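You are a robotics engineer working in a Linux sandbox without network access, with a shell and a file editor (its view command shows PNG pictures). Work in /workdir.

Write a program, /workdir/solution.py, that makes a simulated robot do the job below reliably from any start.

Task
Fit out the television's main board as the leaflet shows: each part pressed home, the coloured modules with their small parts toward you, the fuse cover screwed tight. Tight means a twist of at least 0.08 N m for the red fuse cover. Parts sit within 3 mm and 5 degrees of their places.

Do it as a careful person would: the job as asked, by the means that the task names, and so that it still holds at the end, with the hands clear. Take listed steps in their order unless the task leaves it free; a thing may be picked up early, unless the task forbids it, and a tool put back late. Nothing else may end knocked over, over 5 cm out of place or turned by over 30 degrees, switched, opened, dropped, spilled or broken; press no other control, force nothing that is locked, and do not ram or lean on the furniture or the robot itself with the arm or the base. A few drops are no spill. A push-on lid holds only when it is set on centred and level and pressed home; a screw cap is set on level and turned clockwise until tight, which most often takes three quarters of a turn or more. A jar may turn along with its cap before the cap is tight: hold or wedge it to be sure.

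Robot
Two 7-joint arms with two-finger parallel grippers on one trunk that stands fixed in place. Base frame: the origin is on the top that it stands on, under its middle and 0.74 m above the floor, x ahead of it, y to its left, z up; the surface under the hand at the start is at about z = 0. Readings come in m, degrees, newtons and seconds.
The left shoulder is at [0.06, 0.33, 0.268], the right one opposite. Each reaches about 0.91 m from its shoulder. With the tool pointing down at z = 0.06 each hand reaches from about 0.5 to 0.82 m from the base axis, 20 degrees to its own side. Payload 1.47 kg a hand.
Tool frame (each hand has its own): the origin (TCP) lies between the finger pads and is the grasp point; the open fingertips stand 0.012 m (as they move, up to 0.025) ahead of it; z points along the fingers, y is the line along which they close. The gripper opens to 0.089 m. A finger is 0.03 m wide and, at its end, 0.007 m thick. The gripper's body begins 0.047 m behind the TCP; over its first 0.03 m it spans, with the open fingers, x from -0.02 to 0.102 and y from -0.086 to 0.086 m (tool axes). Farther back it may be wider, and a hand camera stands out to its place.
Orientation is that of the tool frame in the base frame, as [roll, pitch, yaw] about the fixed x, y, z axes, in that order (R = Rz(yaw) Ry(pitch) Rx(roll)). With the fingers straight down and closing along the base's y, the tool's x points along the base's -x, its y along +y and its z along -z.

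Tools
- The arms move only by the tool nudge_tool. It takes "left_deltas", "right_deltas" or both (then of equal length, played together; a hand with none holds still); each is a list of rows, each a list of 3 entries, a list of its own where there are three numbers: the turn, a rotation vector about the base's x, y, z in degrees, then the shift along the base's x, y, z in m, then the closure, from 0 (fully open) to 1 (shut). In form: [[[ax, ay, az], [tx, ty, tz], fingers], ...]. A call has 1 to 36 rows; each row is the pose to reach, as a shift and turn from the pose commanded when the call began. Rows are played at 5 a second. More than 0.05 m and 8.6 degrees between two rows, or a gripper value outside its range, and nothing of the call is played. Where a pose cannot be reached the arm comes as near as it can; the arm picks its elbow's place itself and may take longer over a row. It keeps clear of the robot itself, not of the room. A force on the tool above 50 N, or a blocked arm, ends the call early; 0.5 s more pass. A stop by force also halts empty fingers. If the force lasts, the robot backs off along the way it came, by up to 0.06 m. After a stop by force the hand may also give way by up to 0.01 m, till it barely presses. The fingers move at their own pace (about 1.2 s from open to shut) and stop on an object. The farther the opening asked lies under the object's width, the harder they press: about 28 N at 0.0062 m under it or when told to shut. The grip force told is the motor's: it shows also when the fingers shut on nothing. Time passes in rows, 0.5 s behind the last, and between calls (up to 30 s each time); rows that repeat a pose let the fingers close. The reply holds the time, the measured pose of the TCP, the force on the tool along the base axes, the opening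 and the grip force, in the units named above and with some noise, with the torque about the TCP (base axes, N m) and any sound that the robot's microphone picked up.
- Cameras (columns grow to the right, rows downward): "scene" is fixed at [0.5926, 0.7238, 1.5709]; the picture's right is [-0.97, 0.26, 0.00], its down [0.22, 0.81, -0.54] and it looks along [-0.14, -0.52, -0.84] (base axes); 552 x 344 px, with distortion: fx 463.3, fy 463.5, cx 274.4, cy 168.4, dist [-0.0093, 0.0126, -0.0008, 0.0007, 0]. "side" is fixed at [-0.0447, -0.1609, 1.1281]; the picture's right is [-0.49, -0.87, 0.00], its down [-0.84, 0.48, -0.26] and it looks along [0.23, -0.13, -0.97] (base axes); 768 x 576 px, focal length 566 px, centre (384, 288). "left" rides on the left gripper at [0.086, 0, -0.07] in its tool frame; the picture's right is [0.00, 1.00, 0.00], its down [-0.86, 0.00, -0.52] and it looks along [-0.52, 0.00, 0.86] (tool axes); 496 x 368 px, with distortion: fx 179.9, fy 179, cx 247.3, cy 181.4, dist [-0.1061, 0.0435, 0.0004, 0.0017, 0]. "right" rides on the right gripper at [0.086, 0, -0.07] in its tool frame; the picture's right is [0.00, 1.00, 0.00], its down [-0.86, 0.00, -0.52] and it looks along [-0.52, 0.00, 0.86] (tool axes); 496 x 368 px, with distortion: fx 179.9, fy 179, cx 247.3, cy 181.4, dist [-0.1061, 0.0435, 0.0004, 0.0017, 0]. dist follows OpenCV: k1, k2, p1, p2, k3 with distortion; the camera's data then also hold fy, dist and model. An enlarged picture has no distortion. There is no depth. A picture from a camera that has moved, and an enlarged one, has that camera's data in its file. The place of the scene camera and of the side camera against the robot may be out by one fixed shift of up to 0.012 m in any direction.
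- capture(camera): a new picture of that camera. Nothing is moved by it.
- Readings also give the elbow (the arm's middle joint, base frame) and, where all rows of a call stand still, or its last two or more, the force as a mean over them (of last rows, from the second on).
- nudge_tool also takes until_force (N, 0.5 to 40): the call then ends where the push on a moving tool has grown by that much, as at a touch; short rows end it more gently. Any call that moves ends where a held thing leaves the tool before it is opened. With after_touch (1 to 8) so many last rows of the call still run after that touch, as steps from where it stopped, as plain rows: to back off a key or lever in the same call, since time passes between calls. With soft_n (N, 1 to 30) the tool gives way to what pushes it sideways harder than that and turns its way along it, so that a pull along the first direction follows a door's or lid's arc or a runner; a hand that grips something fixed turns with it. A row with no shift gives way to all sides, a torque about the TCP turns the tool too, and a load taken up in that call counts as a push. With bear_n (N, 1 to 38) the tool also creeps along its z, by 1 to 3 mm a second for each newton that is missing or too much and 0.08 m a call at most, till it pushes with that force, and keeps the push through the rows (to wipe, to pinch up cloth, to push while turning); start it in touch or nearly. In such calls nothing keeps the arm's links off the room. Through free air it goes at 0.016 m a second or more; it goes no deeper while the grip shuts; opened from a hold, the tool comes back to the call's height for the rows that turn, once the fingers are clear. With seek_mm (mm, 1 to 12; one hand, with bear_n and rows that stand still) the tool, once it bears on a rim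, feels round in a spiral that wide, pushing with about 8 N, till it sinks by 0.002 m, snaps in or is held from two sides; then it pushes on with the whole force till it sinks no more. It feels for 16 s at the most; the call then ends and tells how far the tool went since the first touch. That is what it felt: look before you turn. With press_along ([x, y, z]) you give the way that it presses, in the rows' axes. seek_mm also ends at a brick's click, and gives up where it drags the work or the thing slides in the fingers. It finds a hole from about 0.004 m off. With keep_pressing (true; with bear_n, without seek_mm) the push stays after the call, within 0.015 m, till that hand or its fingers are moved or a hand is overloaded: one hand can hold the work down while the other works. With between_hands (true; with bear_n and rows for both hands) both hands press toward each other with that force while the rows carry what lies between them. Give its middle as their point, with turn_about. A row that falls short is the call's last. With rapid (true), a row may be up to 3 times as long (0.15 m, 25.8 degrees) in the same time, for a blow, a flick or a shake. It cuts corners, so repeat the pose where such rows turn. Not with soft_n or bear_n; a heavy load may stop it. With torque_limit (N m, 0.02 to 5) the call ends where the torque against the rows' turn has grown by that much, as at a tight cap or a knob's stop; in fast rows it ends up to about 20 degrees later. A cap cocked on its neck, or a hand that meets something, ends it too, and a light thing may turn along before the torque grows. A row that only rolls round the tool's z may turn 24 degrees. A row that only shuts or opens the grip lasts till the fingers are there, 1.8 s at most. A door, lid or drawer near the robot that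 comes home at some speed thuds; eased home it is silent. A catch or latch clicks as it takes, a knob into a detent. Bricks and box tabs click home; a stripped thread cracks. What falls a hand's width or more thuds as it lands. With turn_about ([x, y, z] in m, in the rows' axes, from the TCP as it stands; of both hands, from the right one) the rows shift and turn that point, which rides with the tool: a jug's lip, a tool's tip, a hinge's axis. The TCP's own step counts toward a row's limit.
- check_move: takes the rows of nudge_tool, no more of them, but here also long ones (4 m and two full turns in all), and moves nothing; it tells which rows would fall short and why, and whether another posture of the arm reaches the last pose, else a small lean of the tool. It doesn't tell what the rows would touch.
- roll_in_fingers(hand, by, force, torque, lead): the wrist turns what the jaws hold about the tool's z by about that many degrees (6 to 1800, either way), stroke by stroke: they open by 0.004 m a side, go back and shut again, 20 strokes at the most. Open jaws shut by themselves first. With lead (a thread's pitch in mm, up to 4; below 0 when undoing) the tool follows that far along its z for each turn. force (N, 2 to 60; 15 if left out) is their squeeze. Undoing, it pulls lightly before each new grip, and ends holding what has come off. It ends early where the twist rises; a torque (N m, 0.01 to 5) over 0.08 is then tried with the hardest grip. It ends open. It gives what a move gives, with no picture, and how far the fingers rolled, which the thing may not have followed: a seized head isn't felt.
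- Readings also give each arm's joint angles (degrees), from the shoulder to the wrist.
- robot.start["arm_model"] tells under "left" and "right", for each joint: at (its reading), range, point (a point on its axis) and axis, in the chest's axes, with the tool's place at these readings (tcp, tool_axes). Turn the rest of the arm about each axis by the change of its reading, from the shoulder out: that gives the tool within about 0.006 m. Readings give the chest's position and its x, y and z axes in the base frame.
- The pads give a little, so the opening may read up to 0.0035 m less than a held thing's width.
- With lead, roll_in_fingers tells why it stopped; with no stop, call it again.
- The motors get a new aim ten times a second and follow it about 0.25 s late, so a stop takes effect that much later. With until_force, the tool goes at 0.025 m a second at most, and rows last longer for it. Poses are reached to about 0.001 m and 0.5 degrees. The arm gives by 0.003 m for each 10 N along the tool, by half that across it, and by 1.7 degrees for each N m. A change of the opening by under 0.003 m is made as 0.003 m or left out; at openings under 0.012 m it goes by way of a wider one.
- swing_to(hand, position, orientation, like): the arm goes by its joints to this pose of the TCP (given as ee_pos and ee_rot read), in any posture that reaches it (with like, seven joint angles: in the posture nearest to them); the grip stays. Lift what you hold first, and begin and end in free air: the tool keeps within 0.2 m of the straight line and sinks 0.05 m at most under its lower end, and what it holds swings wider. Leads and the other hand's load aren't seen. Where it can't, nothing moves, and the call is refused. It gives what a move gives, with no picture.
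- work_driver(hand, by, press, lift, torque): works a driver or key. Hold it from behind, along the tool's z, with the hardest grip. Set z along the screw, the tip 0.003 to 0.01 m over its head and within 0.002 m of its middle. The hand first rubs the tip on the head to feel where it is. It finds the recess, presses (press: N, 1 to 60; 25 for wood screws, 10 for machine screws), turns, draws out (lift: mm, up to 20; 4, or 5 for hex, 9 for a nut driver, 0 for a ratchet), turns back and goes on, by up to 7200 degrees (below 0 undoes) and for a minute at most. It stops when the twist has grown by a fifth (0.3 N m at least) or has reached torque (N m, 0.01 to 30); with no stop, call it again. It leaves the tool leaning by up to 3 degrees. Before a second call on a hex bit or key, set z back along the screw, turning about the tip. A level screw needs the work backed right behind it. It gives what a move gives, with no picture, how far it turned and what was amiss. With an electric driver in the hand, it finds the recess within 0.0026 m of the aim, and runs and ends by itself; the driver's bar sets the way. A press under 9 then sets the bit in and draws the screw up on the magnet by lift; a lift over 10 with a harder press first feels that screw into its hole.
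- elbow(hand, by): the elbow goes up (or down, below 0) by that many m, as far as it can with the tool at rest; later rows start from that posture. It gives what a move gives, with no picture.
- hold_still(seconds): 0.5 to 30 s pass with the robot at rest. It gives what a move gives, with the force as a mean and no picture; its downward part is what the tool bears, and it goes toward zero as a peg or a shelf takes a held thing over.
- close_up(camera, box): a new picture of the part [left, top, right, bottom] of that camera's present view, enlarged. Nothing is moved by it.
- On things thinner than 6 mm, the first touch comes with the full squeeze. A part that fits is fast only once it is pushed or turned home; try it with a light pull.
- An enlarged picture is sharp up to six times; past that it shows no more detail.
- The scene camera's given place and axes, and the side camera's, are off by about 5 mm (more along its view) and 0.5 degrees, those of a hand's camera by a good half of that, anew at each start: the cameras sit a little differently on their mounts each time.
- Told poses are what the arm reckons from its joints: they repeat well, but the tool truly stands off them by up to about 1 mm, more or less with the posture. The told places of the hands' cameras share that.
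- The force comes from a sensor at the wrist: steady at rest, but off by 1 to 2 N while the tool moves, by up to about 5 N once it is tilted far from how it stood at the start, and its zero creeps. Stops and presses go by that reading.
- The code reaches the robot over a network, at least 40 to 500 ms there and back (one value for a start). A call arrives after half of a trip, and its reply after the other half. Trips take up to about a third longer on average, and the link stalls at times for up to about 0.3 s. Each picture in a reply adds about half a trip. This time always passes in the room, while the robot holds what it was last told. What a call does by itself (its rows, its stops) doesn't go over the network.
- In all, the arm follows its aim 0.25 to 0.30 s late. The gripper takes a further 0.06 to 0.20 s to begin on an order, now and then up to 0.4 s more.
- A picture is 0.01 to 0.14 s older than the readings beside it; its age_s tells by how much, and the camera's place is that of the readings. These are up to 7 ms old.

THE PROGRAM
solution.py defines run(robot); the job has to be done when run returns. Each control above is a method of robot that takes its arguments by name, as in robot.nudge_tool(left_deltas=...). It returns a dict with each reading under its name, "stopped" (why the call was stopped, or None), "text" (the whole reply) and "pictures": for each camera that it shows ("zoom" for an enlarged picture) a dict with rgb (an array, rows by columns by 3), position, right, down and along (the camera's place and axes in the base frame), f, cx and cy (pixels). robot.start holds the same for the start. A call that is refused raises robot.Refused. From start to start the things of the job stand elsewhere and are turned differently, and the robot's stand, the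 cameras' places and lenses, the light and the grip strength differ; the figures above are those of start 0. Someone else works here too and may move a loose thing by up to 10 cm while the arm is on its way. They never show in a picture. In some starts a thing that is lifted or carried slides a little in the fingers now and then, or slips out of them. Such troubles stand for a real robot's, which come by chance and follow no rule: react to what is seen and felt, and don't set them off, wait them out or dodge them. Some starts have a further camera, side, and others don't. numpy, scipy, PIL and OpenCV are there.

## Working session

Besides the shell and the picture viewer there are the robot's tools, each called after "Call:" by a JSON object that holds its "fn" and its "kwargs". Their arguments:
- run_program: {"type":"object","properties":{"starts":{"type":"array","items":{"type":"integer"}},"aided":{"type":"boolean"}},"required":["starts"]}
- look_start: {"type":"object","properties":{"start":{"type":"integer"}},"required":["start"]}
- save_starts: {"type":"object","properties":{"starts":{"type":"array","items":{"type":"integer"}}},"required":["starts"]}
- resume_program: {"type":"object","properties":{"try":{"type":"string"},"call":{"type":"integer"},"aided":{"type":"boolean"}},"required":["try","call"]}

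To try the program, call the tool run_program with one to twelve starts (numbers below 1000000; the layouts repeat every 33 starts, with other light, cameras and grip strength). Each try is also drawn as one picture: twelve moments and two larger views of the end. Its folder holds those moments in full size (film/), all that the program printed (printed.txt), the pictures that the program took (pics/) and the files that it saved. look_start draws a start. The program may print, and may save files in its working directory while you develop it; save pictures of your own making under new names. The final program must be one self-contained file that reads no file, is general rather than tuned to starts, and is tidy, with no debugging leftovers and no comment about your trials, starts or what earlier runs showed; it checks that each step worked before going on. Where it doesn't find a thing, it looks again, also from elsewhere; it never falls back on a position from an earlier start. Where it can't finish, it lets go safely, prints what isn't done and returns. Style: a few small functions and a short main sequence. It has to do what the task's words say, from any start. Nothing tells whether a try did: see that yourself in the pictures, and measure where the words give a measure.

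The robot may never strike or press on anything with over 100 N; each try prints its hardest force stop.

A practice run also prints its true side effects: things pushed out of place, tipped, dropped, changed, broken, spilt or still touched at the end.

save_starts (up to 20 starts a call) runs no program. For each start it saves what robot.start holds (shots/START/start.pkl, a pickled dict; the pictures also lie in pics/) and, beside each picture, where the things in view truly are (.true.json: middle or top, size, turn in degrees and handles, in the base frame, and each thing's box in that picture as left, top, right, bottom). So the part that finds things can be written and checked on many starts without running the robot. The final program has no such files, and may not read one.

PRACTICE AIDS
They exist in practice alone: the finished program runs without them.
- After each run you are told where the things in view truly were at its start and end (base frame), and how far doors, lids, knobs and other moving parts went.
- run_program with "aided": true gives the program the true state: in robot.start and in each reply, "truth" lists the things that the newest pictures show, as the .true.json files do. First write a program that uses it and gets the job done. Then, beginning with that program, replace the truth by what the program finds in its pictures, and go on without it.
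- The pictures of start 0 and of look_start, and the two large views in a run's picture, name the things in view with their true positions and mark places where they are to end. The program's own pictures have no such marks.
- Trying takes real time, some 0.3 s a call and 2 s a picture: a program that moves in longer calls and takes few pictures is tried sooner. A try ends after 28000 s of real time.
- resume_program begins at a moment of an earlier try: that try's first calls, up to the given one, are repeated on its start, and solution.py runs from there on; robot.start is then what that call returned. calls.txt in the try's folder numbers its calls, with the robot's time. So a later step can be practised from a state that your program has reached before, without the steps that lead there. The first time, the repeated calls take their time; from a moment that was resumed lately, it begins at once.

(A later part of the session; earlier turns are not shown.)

Call:
{"fn": "run_program", "kwargs": {"starts": [6,7,8,9,10,11], "aided": true}}

```text
start 6: the program ran to its end; ended at 456 s after 264 calls; force stops 0; side effects: none; picture: runs/015_start6/film.png
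truly, at the start (base frame, m): long fuse middle [0.287, -0.325, 0.022], turned -90.0 degrees; copper shield can middle [0.388, 0.523, 0.027], turned -159.0 degrees; copper shield can middle [0.515, 0.154, 0.027], turned -97.0 degrees; red plug-in module middle [0.347, 0.342, 0.032], turned -90.0 degrees; yellow plug-in module middle [0.287, 0.428, 0.032], turned -90.0 degrees; blue plug-in module middle [0.407, 0.428, 0.032], turned -90.0 degrees; green plug-in module middle [0.407, 0.342, 0.032], turned -90.0 degrees; white plug-in module middle [0.347, 0.428, 0.032], turned -90.0 degrees; tuner module middle [0.46, 0.343, 0.009], turned 74.0 degrees; orange relay middle [0.5, -0.389, 0.009], turned 171.0 degrees; orange relay middle [0.131, -0.053, 0.009], turned 155.0 degrees; flyback transformer middle [0.217, 0.062, 0.016], turned 153.0 degrees; power transformer middle [0.505, 0.043, 0.018], turned -109.0 degrees; smoothing capacitor middle [0.579, -0.258, 0.012], turned -23.0 degrees; smoothing capacitor middle [0.182, -0.279, 0.012], turned -178.0 degrees; heat sink middle [0.24, -0.035, 0.009], turned 72.0 degrees
truly, at the end (base frame, m): copper shield can middle [0.388, 0.523, 0.027], turned -159.0 degrees; copper shield can middle [0.365, 0.105, 0.055], turned -90.0 degrees; red plug-in module middle [0.347, 0.342, 0.032], turned -90.0 degrees; yellow plug-in module middle [0.287, 0.428, 0.032], turned -90.0 degrees; blue plug-in module middle [0.407, 0.428, 0.032], turned -90.0 degrees; green plug-in module middle [0.407, 0.342, 0.032], turned -90.0 degrees; white plug-in module middle [0.364, 0.105, 0.054], turned -90.0 degrees; tuner module middle [0.46, 0.343, 0.009], turned 74.0 degrees; orange relay middle [0.5, -0.389, 0.009], turned 171.0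 degrees; orange relay middle [0.293, 0.115, 0.047], turned 90.0 degrees; flyback transformer middle [0.217, 0.062, 0.016], turned 153.0 degrees; power transformer middle [0.505, 0.043, 0.018], turned -109.0 degrees; smoothing capacitor middle [0.579, -0.258, 0.012], turned -23.0 degrees; smoothing capacitor middle [0.182, -0.279, 0.012], turned -178.0 degrees; heat sink middle [0.24, -0.035, 0.009], turned 72.0 degrees; heat sink middle [0.512, -0.189, 0.009], turned -85.0 degrees

start 7: the program ran to its end; ended at 356 s after 159 calls; force stops 0; side effects: none; picture: runs/015_start7/film.png
truly, at the start (base frame, m): long fuse middle [0.287, -0.525, 0.022], turned -90.0 degrees; copper shield can middle [0.495, 0.092, 0.027], turned 9.0 degrees; copper shield can middle [0.213, -0.019, 0.027], turned 11.0 degrees; red plug-in module middle [0.347, 0.142, 0.032], turned -90.0 degrees; yellow plug-in module middle [0.287, 0.228, 0.032], turned -90.0 degrees; blue plug-in module middle [0.407, 0.228, 0.032], turned -90.0 degrees; green plug-in module middle [0.407, 0.142, 0.032], turned -90.0 degrees; white plug-in module middle [0.347, 0.228, 0.032], turned -90.0 degrees; tuner module middle [0.205, 0.299, 0.009], turned 69.0 degrees; orange relay middle [0.515, -0.397, 0.009], turned -178.0 degrees; orange relay middle [0.491, -0.547, 0.009], turned -137.0 degrees; flyback transformer middle [0.603, -0.422, 0.016], turned -142.0 degrees; power transformer middle [0.515, -0.31, 0.018], turned -111.0 degrees; smoothing capacitor middle [0.16, -0.129, 0.012], turned -165.0 degrees; smoothing capacitor middle [0.109, -0.467, 0.012], turned 111.0 degrees; heat sink middle [0.463, -0.44, 0.009], turned -70.0 degrees
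truly, at the end (base frame, m): long fuse middle [0.287, -0.525, 0.022], turned -90.0 degrees; copper shield can middle [0.495, 0.092, 0.027], turned 9.0 degrees; copper shield can middle [0.213, -0.019, 0.027], turned 11.0 degrees; red plug-in module middle [0.347, 0.142, 0.032], turned -90.0 degrees; yellow plug-in module middle [0.287, 0.228, 0.032], turned -90.0 degrees; blue plug-in module middle [0.407, 0.228, 0.032], turned -90.0 degrees; green plug-in module middle [0.407, 0.142, 0.032], turned -90.0 degrees; white plug-in module middle [0.347, 0.228, 0.032], turned -90.0 degrees; tuner module middle [0.205, 0.299, 0.009], turned 69.0 degrees; orange relay middle [0.515, -0.397, 0.009], turned -178.0 degrees; orange relay middle [0.491, -0.547, 0.009], turned -137.0 degrees; flyback transformer middle [0.596, -0.494, 0.03], turned 90.0 degrees; power transformer middle [0.515, -0.31, 0.018], turned -111.0 degrees; smoothing capacitor middle [0.16, -0.129, 0.012], turned -165.0 degrees; smoothing capacitor middle [0.109, -0.467, 0.012], turned 111.0 degrees; heat sink middle [0.463, -0.44, 0.009], turned -70.0 degrees

start 8: the program ran to its end; ended at 375 s after 238 calls; force stops 0; side effects: none; picture: runs/015_start8/film.png
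truly, at the start (base frame, m): copper shield can middle [0.523, 0.238, 0.027], turned -64.0 degrees; copper shield can middle [0.323, 0.328, 0.027], turned -166.0 degrees; red plug-in module middle [0.347, 0.142, 0.032], turned -90.0 degrees; yellow plug-in module middle [0.287, 0.228, 0.032], turned -90.0 degrees; blue plug-in module middle [0.407, 0.228, 0.032], turned -90.0 degrees; green plug-in module middle [0.407, 0.142, 0.032], turned -90.0 degrees; white plug-in module middle [0.347, 0.228, 0.032], turned -90.0 degrees; tuner module middle [0.598, 0.161, 0.009], turned 85.0 degrees; orange relay middle [0.225, -0.595, 0.009], turned -86.0 degrees; orange relay middle [0.234, -0.249, 0.009], turned 175.0 degrees; flyback transformer middle [0.118, -0.562, 0.016], turned -83.0 degrees; power transformer middle [0.24, -0.497, 0.021], turned 74.0 degrees; smoothing capacitor middle [0.524, -0.283, 0.012], turned -112.0 degrees; smoothing capacitor middle [0.529, -0.354, 0.012], turned -2.0 degrees; heat sink middle [0.49, -0.117, 0.009], turned -134.0 degrees; heat sink middle [0.507, -0.578, 0.009], turned -91.0 degrees
truly, at the end (base frame, m): copper shield can middle [0.523, 0.238, 0.027], turned -64.0 degrees; copper shield can middle [0.323, 0.328, 0.027], turned -166.0 degrees; red plug-in module middle [0.347, 0.142, 0.032], turned -90.0 degrees; yellow plug-in module middle [0.287, 0.228, 0.032], turned -90.0 degrees; blue plug-in module middle [0.433, -0.15, 0.054], turned -90.0 degrees; green plug-in module middle [0.407, 0.142, 0.032], turned -90.0 degrees; white plug-in module middle [0.347, 0.228, 0.032], turned -90.0 degrees; tuner module middle [0.598, 0.161, 0.009], turned 85.0 degrees; orange relay middle [0.225, -0.595, 0.009], turned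 -86.0 degrees; orange relay middle [0.234, -0.249, 0.009], turned 175.0 degrees; flyback transformer middle [0.118, -0.562, 0.016], turned -83.0 degrees; power transformer middle [0.24, -0.497, 0.021], turned 74.0 degrees; smoothing capacitor middle [0.524, -0.283, 0.012], turned -112.0 degrees; smoothing capacitor middle [0.529, -0.354, 0.012], turned -2.0 degrees; heat sink middle [0.432, -0.21, 0.045], turned -90.0 degrees; heat sink middle [0.507, -0.578, 0.009], turned -91.0 degrees

start 9: the program ran to its end; ended at 265 s after 140 calls; force stops 0; side effects: none; picture: runs/015_start9/film.png
truly, at the start (base frame, m): long fuse middle [0.187, -0.325, 0.022], turned -90.0 degrees; copper shield can middle [0.394, 0.371, 0.027], turned -27.0 degrees; copper shield can middle [0.387, 0.502, 0.027], turned -118.0 degrees; red plug-in module middle [0.247, 0.342, 0.032], turned -90.0 degrees; yellow plug-in module middle [0.187, 0.428, 0.032], turned -90.0 degrees; blue plug-in module middle [0.307, 0.428, 0.032], turned -90.0 degrees; green plug-in module middle [0.307, 0.342, 0.032], turned -90.0 degrees; white plug-in module middle [0.247, 0.428, 0.032], turned -90.0 degrees; tuner module middle [0.256, 0.514, 0.009], turned 167.0 degrees; orange relay middle [0.225, -0.269, 0.015], turned 122.0 degrees; orange relay middle [0.218, -0.141, 0.009], turned 47.0 degrees; flyback transformer middle [0.397, 0.095, 0.016], turned 72.0 degrees; power transformer middle [0.381, -0.297, 0.018], turned 36.0 degrees; smoothing capacitor middle [0.503, -0.339, 0.012], turned 60.0 degrees; smoothing capacitor middle [0.377, -0.162, 0.012], turned 163.0 degrees; heat sink middle [0.108, 0.063, 0.009], turned 31.0 degrees
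truly, at the end (base frame, m): long fuse middle [0.187, -0.325, 0.022], turned -90.0 degrees; copper shield can middle [0.394, 0.371, 0.027], turned -27.0 degrees; copper shield can middle [0.387, 0.502, 0.027], turned -118.0 degrees; red plug-in module middle [0.247, 0.342, 0.032], turned -90.0 degrees; yellow plug-in module middle [0.187, 0.428, 0.032], turned -90.0 degrees; blue plug-in module middle [0.307, 0.428, 0.032], turned -90.0 degrees; green plug-in module middle [0.307, 0.342, 0.032], turned -90.0 degrees; white plug-in module middle [0.247, 0.428, 0.032], turned -90.0 degrees; tuner module middle [0.256, 0.514, 0.009], turned 167.0 degrees; orange relay middle [0.225, -0.269, 0.015], turned 122.0 degrees; orange relay middle [0.218, -0.141, 0.009], turned 47.0 degrees; flyback transformer middle [0.397, 0.095, 0.016], turned 72.0 degrees; power transformer middle [0.381, -0.297, 0.018], turned 36.0 degrees; smoothing capacitor middle [0.503, -0.339, 0.012], turned 60.0 degrees; smoothing capacitor middle [0.265, -0.018, 0.049], turned 32.0 degrees; heat sink middle [0.108, 0.063, 0.009], turned 31.0 degrees

start 10: the program ran to its end; ended at 338 s after 219 calls; force stops 0; side effects: none; picture: runs/015_start10/film.png
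truly, at the start (base frame, m): long fuse middle [0.287, -0.525, 0.022], turned -90.0 degrees; copper shield can middle [0.519, 0.222, 0.027], turned -69.0 degrees; copper shield can middle [0.153, 0.017, 0.027], turned 3.0 degrees; red plug-in module middle [0.347, 0.142, 0.032], turned -90.0 degrees; yellow plug-in module middle [0.287, 0.228, 0.032], turned -90.0 degrees; blue plug-in module middle [0.407, 0.228, 0.032], turned -90.0 degrees; green plug-in module middle [0.407, 0.142, 0.032], turned -90.0 degrees; white plug-in module middle [0.347, 0.228, 0.032], turned -90.0 degrees; tuner module middle [0.184, -0.21, 0.009], turned 79.0 degrees; orange relay middle [0.427, -0.342, 0.009], turned 177.0 degrees; orange relay middle [0.311, -0.616, 0.009], turned -92.0 degrees; flyback transformer middle [0.463, -0.512, 0.016], turned -148.0 degrees; power transformer middle [0.507, -0.276, 0.018], turned 44.0 degrees; smoothing capacitor middle [0.212, -0.313, 0.012], turned 155.0 degrees; smoothing capacitor middle [0.575, -0.454, 0.012], turned -31.0 degrees; heat sink middle [0.48, -0.379, 0.009], turned 156.0 degrees
truly, at the end (base frame, m): long fuse middle [0.287, -0.525, 0.022], turned -90.0 degrees; copper shield can middle [0.519, 0.222, 0.027], turned -69.0 degrees; copper shield can middle [0.153, 0.017, 0.027], turned 3.0 degrees; red plug-in module middle [0.347, 0.142, 0.032], turned -90.0 degrees; yellow plug-in module middle [0.287, 0.228, 0.032], turned -90.0 degrees; blue plug-in module middle [0.407, 0.228, 0.032], turned -90.0 degrees; green plug-in module middle [0.407, 0.142, 0.032], turned -90.0 degrees; white plug-in module middle [0.347, 0.228, 0.032], turned -90.0 degrees; tuner module middle [0.184, -0.21, 0.009], turned 79.0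 degrees; orange relay middle [0.294, -0.085, 0.047], turned -90.0 degrees; orange relay middle [0.311, -0.616, 0.009], turned -92.0 degrees; flyback transformer middle [0.463, -0.512, 0.016], turned -148.0 degrees; power transformer middle [0.068, -0.161, 0.023], turned -60.0 degrees; smoothing capacitor middle [0.212, -0.313, 0.012], turned 155.0 degrees; smoothing capacitor middle [0.575, -0.454, 0.012], turned -31.0 degrees; heat sink middle [0.48, -0.379, 0.009], turned 156.0 degrees

start 11: the program ran to its end; ended at 472 s after 226 calls; force stops 0; side effects: none; picture: runs/015_start11/film.png
truly, at the start (base frame, m): long fuse middle [0.287, -0.325, 0.022], turned -90.0 degrees; copper shield can middle [0.134, 0.187, 0.027], turned -54.0 degrees; copper shield can middle [0.513, 0.024, 0.027], turned 156.0 degrees; red plug-in module middle [0.347, 0.342, 0.032], turned -90.0 degrees; yellow plug-in module middle [0.287, 0.428, 0.032], turned -90.0 degrees; blue plug-in module middle [0.407, 0.428, 0.032], turned -90.0 degrees; green plug-in module middle [0.407, 0.342, 0.032], turned -90.0 degrees; white plug-in module middle [0.347, 0.428, 0.032], turned -90.0 degrees; tuner module middle [0.208, 0.094, 0.009], turned 121.0 degrees; orange relay middle [0.337, -0.159, 0.009], turned 103.0 degrees; orange relay middle [0.195, -0.111, 0.009], turned 27.0 degrees; flyback transformer middle [0.256, -0.154, 0.016], turned 1.0 degrees; power transformer middle [0.197, -0.408, 0.018], turned -152.0 degrees; smoothing capacitor middle [0.584, -0.236, 0.012], turned 36.0 degrees; smoothing capacitor middle [0.22, -0.014, 0.012], turned -154.0 degrees; heat sink middle [0.463, -0.348, 0.009], turned 90.0 degrees
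truly, at the end (base frame, m): long fuse middle [0.287, -0.325, 0.022], turned -90.0 degrees; copper shield can middle [0.134, 0.187, 0.027], turned -54.0 degrees; copper shield can middle [0.513, 0.024, 0.027], turned 156.0 degrees; red plug-in module middle [0.347, 0.342, 0.032], turned -90.0 degrees; yellow plug-in module middle [0.287, 0.428, 0.032], turned -90.0 degrees; blue plug-in module middle [0.407, 0.428, 0.032], turned -90.0 degrees; green plug-in module middle [0.407, 0.342, 0.032], turned -90.0 degrees; white plug-in module middle [0.347, 0.428, 0.032], turned -90.0 degrees; tuner module middle [0.208, 0.094, 0.009], turned 121.0 degrees; orange relay middle [0.337, -0.159, 0.009], turned 103.0 degrees; orange relay middle [0.195, -0.111, 0.009], turned 27.0 degrees; flyback transformer middle [0.256, -0.154, 0.016], turned 1.0 degrees; power transformer middle [0.197, -0.408, 0.018], turned -152.0 degrees; smoothing capacitor middle [0.584, -0.236, 0.012], turned 36.0 degrees; smoothing capacitor middle [0.22, -0.014, 0.012], turned -154.0 degrees; heat sink middle [0.463, -0.348, 0.009], turned 90.0 degrees
```

```bash
cd /workdir && for s in 6 7 8 9 10 11; do grep -E "probe|SETBACK|END|text|rolled|Error|missing|check_hold|STEP|let_go" runs/015_start$s/log.txt | sed -E 's/(missing \[[^]]*\]).*/\1/' | cut -c12-900; done
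```

```text
survey (6.8s) missing ['heat sink']
==== STEP 6 white module
check_hold (0.2s)   sup 0.44 change [-0.   0.2 -0.3 -0.6  0.  -0.1]
probe white module off [ 1.8 -0.7  1.1  0.2  0.7  0.2] 44.3:0(0,0) 43.0:0(0,0) 41.8:0(0,-0) 39.4:0(0,0) 38.4:-0(0,-0) 37.9:1(1,-0) 36.5:4(2,-0) 36.1:6(1,0) 35.8:9(-0,1) 34.5:11(-1,1) 34.3:15(-2,2) 34.2:19(-4,3) 33.6:23(-5,5) 33.6:24(-4,5) 30.2:22(-4,4) heard: snap 30.1:25(-6,5) 30.1:29(-7,5)
let_go (0.0s)   [365.6 105.5  54.9] z[  0   0 100] y[  0 100   0] T[white  [1.6 0.5 0.9] -90.0 2 [0.029, 0.078]]
==== STEP 8 shield can
check_hold (0.1s)   sup 0.87 change [ 0.1  0.4 -0.2  0.1 -0.2 -0. ]
probe shield can off [ 0.3 -2.4 -9.5 -0.  -0.1  0. ] 87.4:0(0,0) 84.8:0(-0,0) 83.6:0(0,0) 82.7:0(0,0) 80.3:0(0,0) 79.2:-0(0,0) 78.2:0(0,-0) 76.0:-0(-0,0) 74.9:0(0,0) 72.9:0(0,0) 67.6:0(0,0) 60.8:0(0,0) 55.8:0(0,0) 49.3:0(0,0) 43.2:-0(0,0) 41.7:0(0,-0) 39.8:0(-0,0) 38.8:0(0,-0) 37.7:-0(0,0) 35.3:0(0,-0) 34.5:-0(0,0) 33.3:0(0,0) 31.1:-0(0,0) 29.9:-0(0,0) 28.3:-0(0,0) 28.3:3(-0,1) 28.3:6(-2,2) 28.3:10(-3,3) 28.3:15(-5,5) 28.2:17(-6,5) 28.0:22(-8,7) 27.9:24(-8,7) 27.8:27(-10,8) 26.6:29(-9,8) 25.9:29(-9,8) 23.5:29(-9,7) 22.4:29(-10,6) 20.4:29(-10,5) 19.5:29(-10,6)
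let_go (0.0s)   [365.1 103.9  47.5] z[  0   0 100] y[   0 -100    0] T[copper [ 0.1 -1.1 -7.5] -90.0 0 [0.028, 0.083]] T[white  [ 1.1 -1.1 -6.5] -90.0 2 [0.029, 0.078]]
SETBACK the shield can didn't go home
==== STEP 13 relay
SETBACK swing_to was refused: it found no way there; nothing moved
check_hold (0.1s)   sup 0.60 change [-0.5  0.1  0.7 -0.1 -0.2 -0. ]
let_go (0.0s)   [ 170.3 -118.9   18.8] z[  0   0 100] y[-100    0    0] T[orange [0.3 0.1 0.8] 0.0 0 [0.0, 0.035]]
check_hold (0.2s)   sup 0.60 change [ 0.1 -0.3 -2.2  0.3 -2.4  0. ]
probe relay off [-0.1 -0.5  2.6  0.3  0.4  0. ] 44.2:0(0,0) 42.2:-1(0,0) 40.8:0(0,0) 39.9:-0(0,0) 38.5:2(-2,-0) 38.2:2(-2,-2) 36.8:5(-4,-1) 36.6:7(-4,-0) 35.7:10(-5,1) 35.1:11(-5,1) 34.6:14(-6,2) 32.9:14(-6,2) 31.7:16(-7,2) heard: snap 31.7:18(-8,3) 31.6:23(-8,5)
let_go (0.0s)   [293.7 115.6  49.4] z[  1  -1 100] y[  0 100   1] T[orange [0.7 0.6 2.4] 90.0 3 [0.029, 0.065]]
END wall 372 cpu 21
survey (7.1s) missing []
==== STEP 15 fuse
SETBACK there is no way to take the fuse
==== STEP 16 fuse cover
check_hold (0.2s)   sup 0.50 change [ 0.5  0.8 -0.8 -0.   0.7 -0. ]
probe fuse cover off [ 0.3  0.  12.7  0.1  0.1  0.1] 69.9:-0(-0,0) 67.9:-0(0,-0) 66.6:-0(0,0) 64.9:-0(0,0) 63.4:-0(0,0) 62.5:-0(0,0) 60.6:-0(0,0) 59.3:-0(0,0) 57.0:-0(0,0) 55.9:-0(0,0) 55.0:-0(-0,0) 52.7:-0(0,0) 51.6:-0(0,0) 50.8:0(0,-0) 50.7:6(-2,-4)
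   text  | fingers rolled: 720.0 | strokes: 5
rolled -5.900000000000002 0.0346 [-0.8  0.1  0.2] [  3.2 -25.9  33.6 167.3  25.5  36.1 103.4]
   text  | fingers rolled: 352.0 | strokes: 4 | stopped: the twist at the wrist rose to the torque asked for
rolled -1.600000000000004 0.0338 [-0.6  0.2  0.2] [ 11.6 -23.5  23.8 167.5  17.2  34.4  56.2]
let_go (0.0s)   [ 293.5 -185.4   55.6] z[ -2   0 100] y[-99  12  -2] 
==== STEP 3 flyback transformer
check_hold (0.2s)   sup 0.62 change [-0.1 -0.4  0.2  0.1  0.7  0.1]
let_go (0.0s)   [ 629.9 -579.8   30.1] z[  0   0 100] y[  0 100   0] T[flybac [-1.1  0.2  0.1] 91.0 0 [0.0, 0.06]]
SETBACK the flyback transformer isn't where it was
END wall 295 cpu 18
survey (2.4s) missing []
==== STEP 4 heat sink
check_hold (0.2s)   sup 0.59 change [-0.1 -0.   0.7  0.4  0.2 -0.6]
let_go (0.0s)   [ 170.  -160.    10.6] z[-100    0    0] y[  0 100   0] T[heat s [1.  0.  1.6] -90.0 90 [0.0, 0.018]]
check_hold (0.2s)   sup 0.53 change [ 0.9 -1.1 -0.3  0.7 -0.8  0.1]
let_go (0.0s)   [170.4 -80.1  18.2] z[  0   0 100] y[87 50  0] T[heat s [ 0.4 -1.1  1.2] -151.0 0 [0.0, 0.034]]
check_hold (0.2s)   sup 0.70 change [-0.2  0.8 -0.  -0.   0.  -0.2]
probe heat sink off [ 0.1  1.1 -1.8 -0.4  0.   0.2] 56.5:0(0,-0) 55.5:0(0,-0) 54.0:-0(0,-0) 52.6:0(0,-0) 51.1:-0(0,-0) 49.8:0(0,-0) 47.6:0(0,-0) 46.3:-0(0,-0) 44.8:-0(-0,-0) 43.4:0(-0,0) 42.0:0(0,-0) 40.6:0(0,-0) 38.7:0(0,-0) 37.5:0(0,-0) 36.0:0(0,-0) 34.3:0(0,-0) 33.0:0(0,-0) 31.4:-0(0,-0) 30.8:2(-0,-0) 30.7:6(-2,-1) 30.7:13(-4,-3) 30.6:16(-6,-4) 30.6:19(-7,-4) 30.5:25(-9,-6) 29.4:26(-10,-7) heard: snap 28.5:29(-10,-6) 27.2:30(-11,-6)
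let_go (0.0s)   [ 432.7 -209.4   44.3] z[  0   1 100] y[  0 100  -1] T[heat s [ 0.7  0.6 -0.7] -90.0 0 [0.028, 0.062]]
==== STEP 0 blue module
check_hold (0.2s)   sup 0.40 change [-0.6 -0.9 -0.3  0.1  0.1  0. ]
probe blue module off [ 2.3 -0.9  0.7 -0.5  0.3  0.1] 44.9:-0(0,-0) 42.5:0(0,-0) 41.7:0(0,0) 40.5:0(0,-0) 38.0:0(0,-0) 37.4:1(1,-0) 36.8:3(0,0) 36.6:4(0,1) 35.7:6(-1,2) 35.7:6(0,0) 35.4:10(-2,2) 35.4:11(-1,2) 35.4:14(-2,4) 35.4:16(-3,5) 35.4:19(-4,6) 35.3:20(-4,7) 35.1:24(-5,9) 35.1:26(-6,11) 35.0:27(-6,11) 34.8:29(-5,11) 32.3:26(-3,8) 29.7:27(-6,11) heard: snap 29.7:29(-7,12) 29.7:32(-8,14)
let_go (0.0s)   [ 434.4 -151.    54.3] z[  0   1 100] y[  0 100  -1] T[blue p [ 1.4 -1.   0.3] -90.0 3 [0.029, 0.08]]
END wall 312 cpu 27
survey (3.3s) missing []
==== STEP 10 capacitor
check_hold (0.2s)   sup 0.62 change [ 0.8  0.3 -0.   0.   0.2  0. ]
let_go (0.0s)   [ 350.  -420.7   22.4] z[  0   0 100] y[-51  86   0] T[smooth [1.  1.3 1.4] -60.0 0 [0.0, 0.042]]
check_hold (0.1s)   sup 0.62 change [-0.2  0.6  0.2 -0.2  0.8  0. ]
probe capacitor off [ 0.3  0.3 -0.8  0.2  0.5  0.1] 46.4:-0(0,0) 44.9:0(0,0) 43.2:0(0,0) 42.2:0(0,-0) 40.0:0(0,-0) 38.9:-0(0,-0) 38.4:3(0,-1) 37.9:6(1,-3) 34.5:0(1,-2) 33.0:0(1,-2) 31.7:0(1,-1) 31.0:3(1,-2) 31.0:6(1,-3) 30.8:11(-1,-4) 30.8:14(-2,-5) 30.6:20(-4,-7) 29.4:22(-6,-9) heard: snap 29.3:27(-9,-9) 28.2:26(-8,-8)
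let_go (0.0s)   [264.8 -17.3  49.3] z[  0   0 100] y[-100    0    0] T[smooth [-0.2  0.7  0.3] 32.0 0 [0.028, 0.07]]
==== STEP 12 tuner
SETBACK there is no way to take the tuner
END wall 205 cpu 15
survey (2.8s) missing []
==== STEP 17 power transformer
check_hold (0.1s)   sup 0.49 change [ 0.6 -1.   0.2  0.4  0.3 -0.1]
let_go (0.0s)   [  68.9 -161.    25. ] z[  0   0 100] y[-50  86   0] T[power  [0.9 0.  2. ] -60.0 0 [0.0, 0.045]]
SETBACK swing_to was refused: it found no way there; nothing moved
SETBACK swing_to was refused: it found no way there; nothing moved
SETBACK swing_to was refused: it found no way there; nothing moved
SETBACK swing_to was refused: it found no way there; nothing moved
SETBACK swing_to was refused: it found no way there; nothing moved
SETBACK swing_to was refused: it found no way there; nothing moved
SETBACK the left arm can't get there: swing_to was refused: it found no way there; nothing moved
==== STEP 13 relay
check_hold (0.1s)   sup 0.68 change [-2.2  0.7  2.   0.  -0.8  0.4]
let_go (0.0s)   [ 169.2 -100.7   10.2] z[   0 -100    0] y[100   0   0] T[orange [ 0.2 -1.7  1.2] 0.0 90 [0.0, 0.018]]
check_hold (0.1s)   sup 0.67 change [-2.1 -0.4 -1.4  0.  -3.2 -0. ]
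let_go (0.0s)   [108.5 -62.5  18. ] z[  0   0 100] y[-49 -87   0] T[orange [ 2.5 -2.5 -0. ] -120.0 0 [0.0, 0.035]]
check_hold (0.2s)   sup 0.61 change [-0.5  0.9 -0.2  0.3 -0.4 -0. ]
probe relay off [ 1.4 -0.2  1.1  0.3  0.3  0. ] 44.1:0(-0,-0) 43.2:-0(-0,-0) 41.6:-0(-0,0) 39.5:0(-0,0) 38.4:0(-0,-0) 37.5:2(1,0) 37.2:4(2,0) 36.6:7(2,1) 36.2:10(1,2) 36.0:12(1,4) 35.6:16(1,5) 34.5:17(0,6) 34.4:19(-0,7) 34.1:22(-0,8) 33.6:26(-1,9) 30.2:22(-0,8) heard: snap 30.1:25(-1,9) 30.1:27(-2,10)
let_go (0.0s)   [295.2 -85.9  47. ] z[  0   0 100] y[   0 -100    0] T[orange [ 1.2 -0.9 -0. ] -90.0 0 [0.029, 0.064]]
END wall 268 cpu 17
survey (2.9s) missing []
==== STEP 15 fuse
SETBACK there is no way to take the fuse
==== STEP 16 fuse cover
check_hold (0.2s)   sup 0.48 change [-0.1  0.8 -0.8  0.1 -0.2  0. ]
probe fuse cover off [ 0.3  0.6 13.7 -0.1 -0.2  0. ] 69.5:-0(0,-0) 68.0:0(-0,-0) 65.7:-0(0,-0) 64.6:-0(0,-0) 63.5:0(0,-0) 61.6:-0(-0,-0) 60.2:-0(-0,-0) 59.1:-0(0,-0) 57.0:-0(0,-0) 56.0:0(0,-0) 54.4:0(0,-0) 53.2:0(-0,-0) 51.7:2(0,-0) 51.7:6(-0,-2)
   text  | fingers rolled: 720.0 | strokes: 5
rolled -4.799999999999999 0.0348 [0.3 0.1 0.1] [ 20.8   6.8  34.5 139.1  -5.2  35.5  59.5]
   text  | fingers rolled: 569.0 | strokes: 6 | stopped: the twist at the wrist rose to the torque asked for
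rolled -3.299999999999997 0.0348 [-0.3  0.  -0.2] [ 26.    6.7  29.3 139.4  -4.1  34.7  34.5]
let_go (0.0s)   [293.9  14.4  56.4] z[  2  -1 100] y[59 81  0] 
==== STEP 4 heat sink
check_hold (0.2s)   sup 0.77 change [-0.3  0.6  0.4  0.1 -0.3  0. ]
let_go (0.0s)   [ 490.9 -198.6   10.2] z[-87 -50   0] y[-50  87   0] 
check_hold (0.2s)   sup 0.52 change [-0.9 -0.2  0.3 -0.3 -1.9  0.2]
let_go (0.0s)   [ 490.6 -198.9   17. ] z[  0   0 100] y[-50  87   0] 
check_hold (0.3s)   sup 0.55 change [-0.7  0.1  0.2 -0.2  1.  -0. ]
probe heat sink off [-0.   0.1 -0.8 -0.1  0.1  0.1] 56.1:0(-0,0) 55.0:-0(0,-0) 53.8:-0(-0,0) 51.6:-0(0,0) 50.6:-0(0,0) 49.4:-0(-0,0) 47.1:0(-0,0) 46.3:-0(-0,0) 45.0:0(-0,0) 42.8:-0(-0,-0) 41.6:0(-0,1) 40.3:0(-1,0) 38.5:0(-1,0) 37.4:0(-0,0) 35.7:1(-3,-0) 34.0:2(-3,-0) 33.2:2(-3,-0) 31.1:2(-3,0) 30.4:4(-4,-1) 30.3:6(-5,-1) 30.0:9(-6,-2) 30.0:12(-8,-3) 29.9:14(-8,-4) 29.7:18(-10,-6) 29.7:21(-11,-6) 28.6:22(-12,-8) heard: snap 28.6:25(-13,-8) 28.2:27(-13,-8)
let_go (0.0s)   [432.7  -9.6  44.9] z[  0   0 100] y[  0 100   0] 
END wall 416 cpu 18
```

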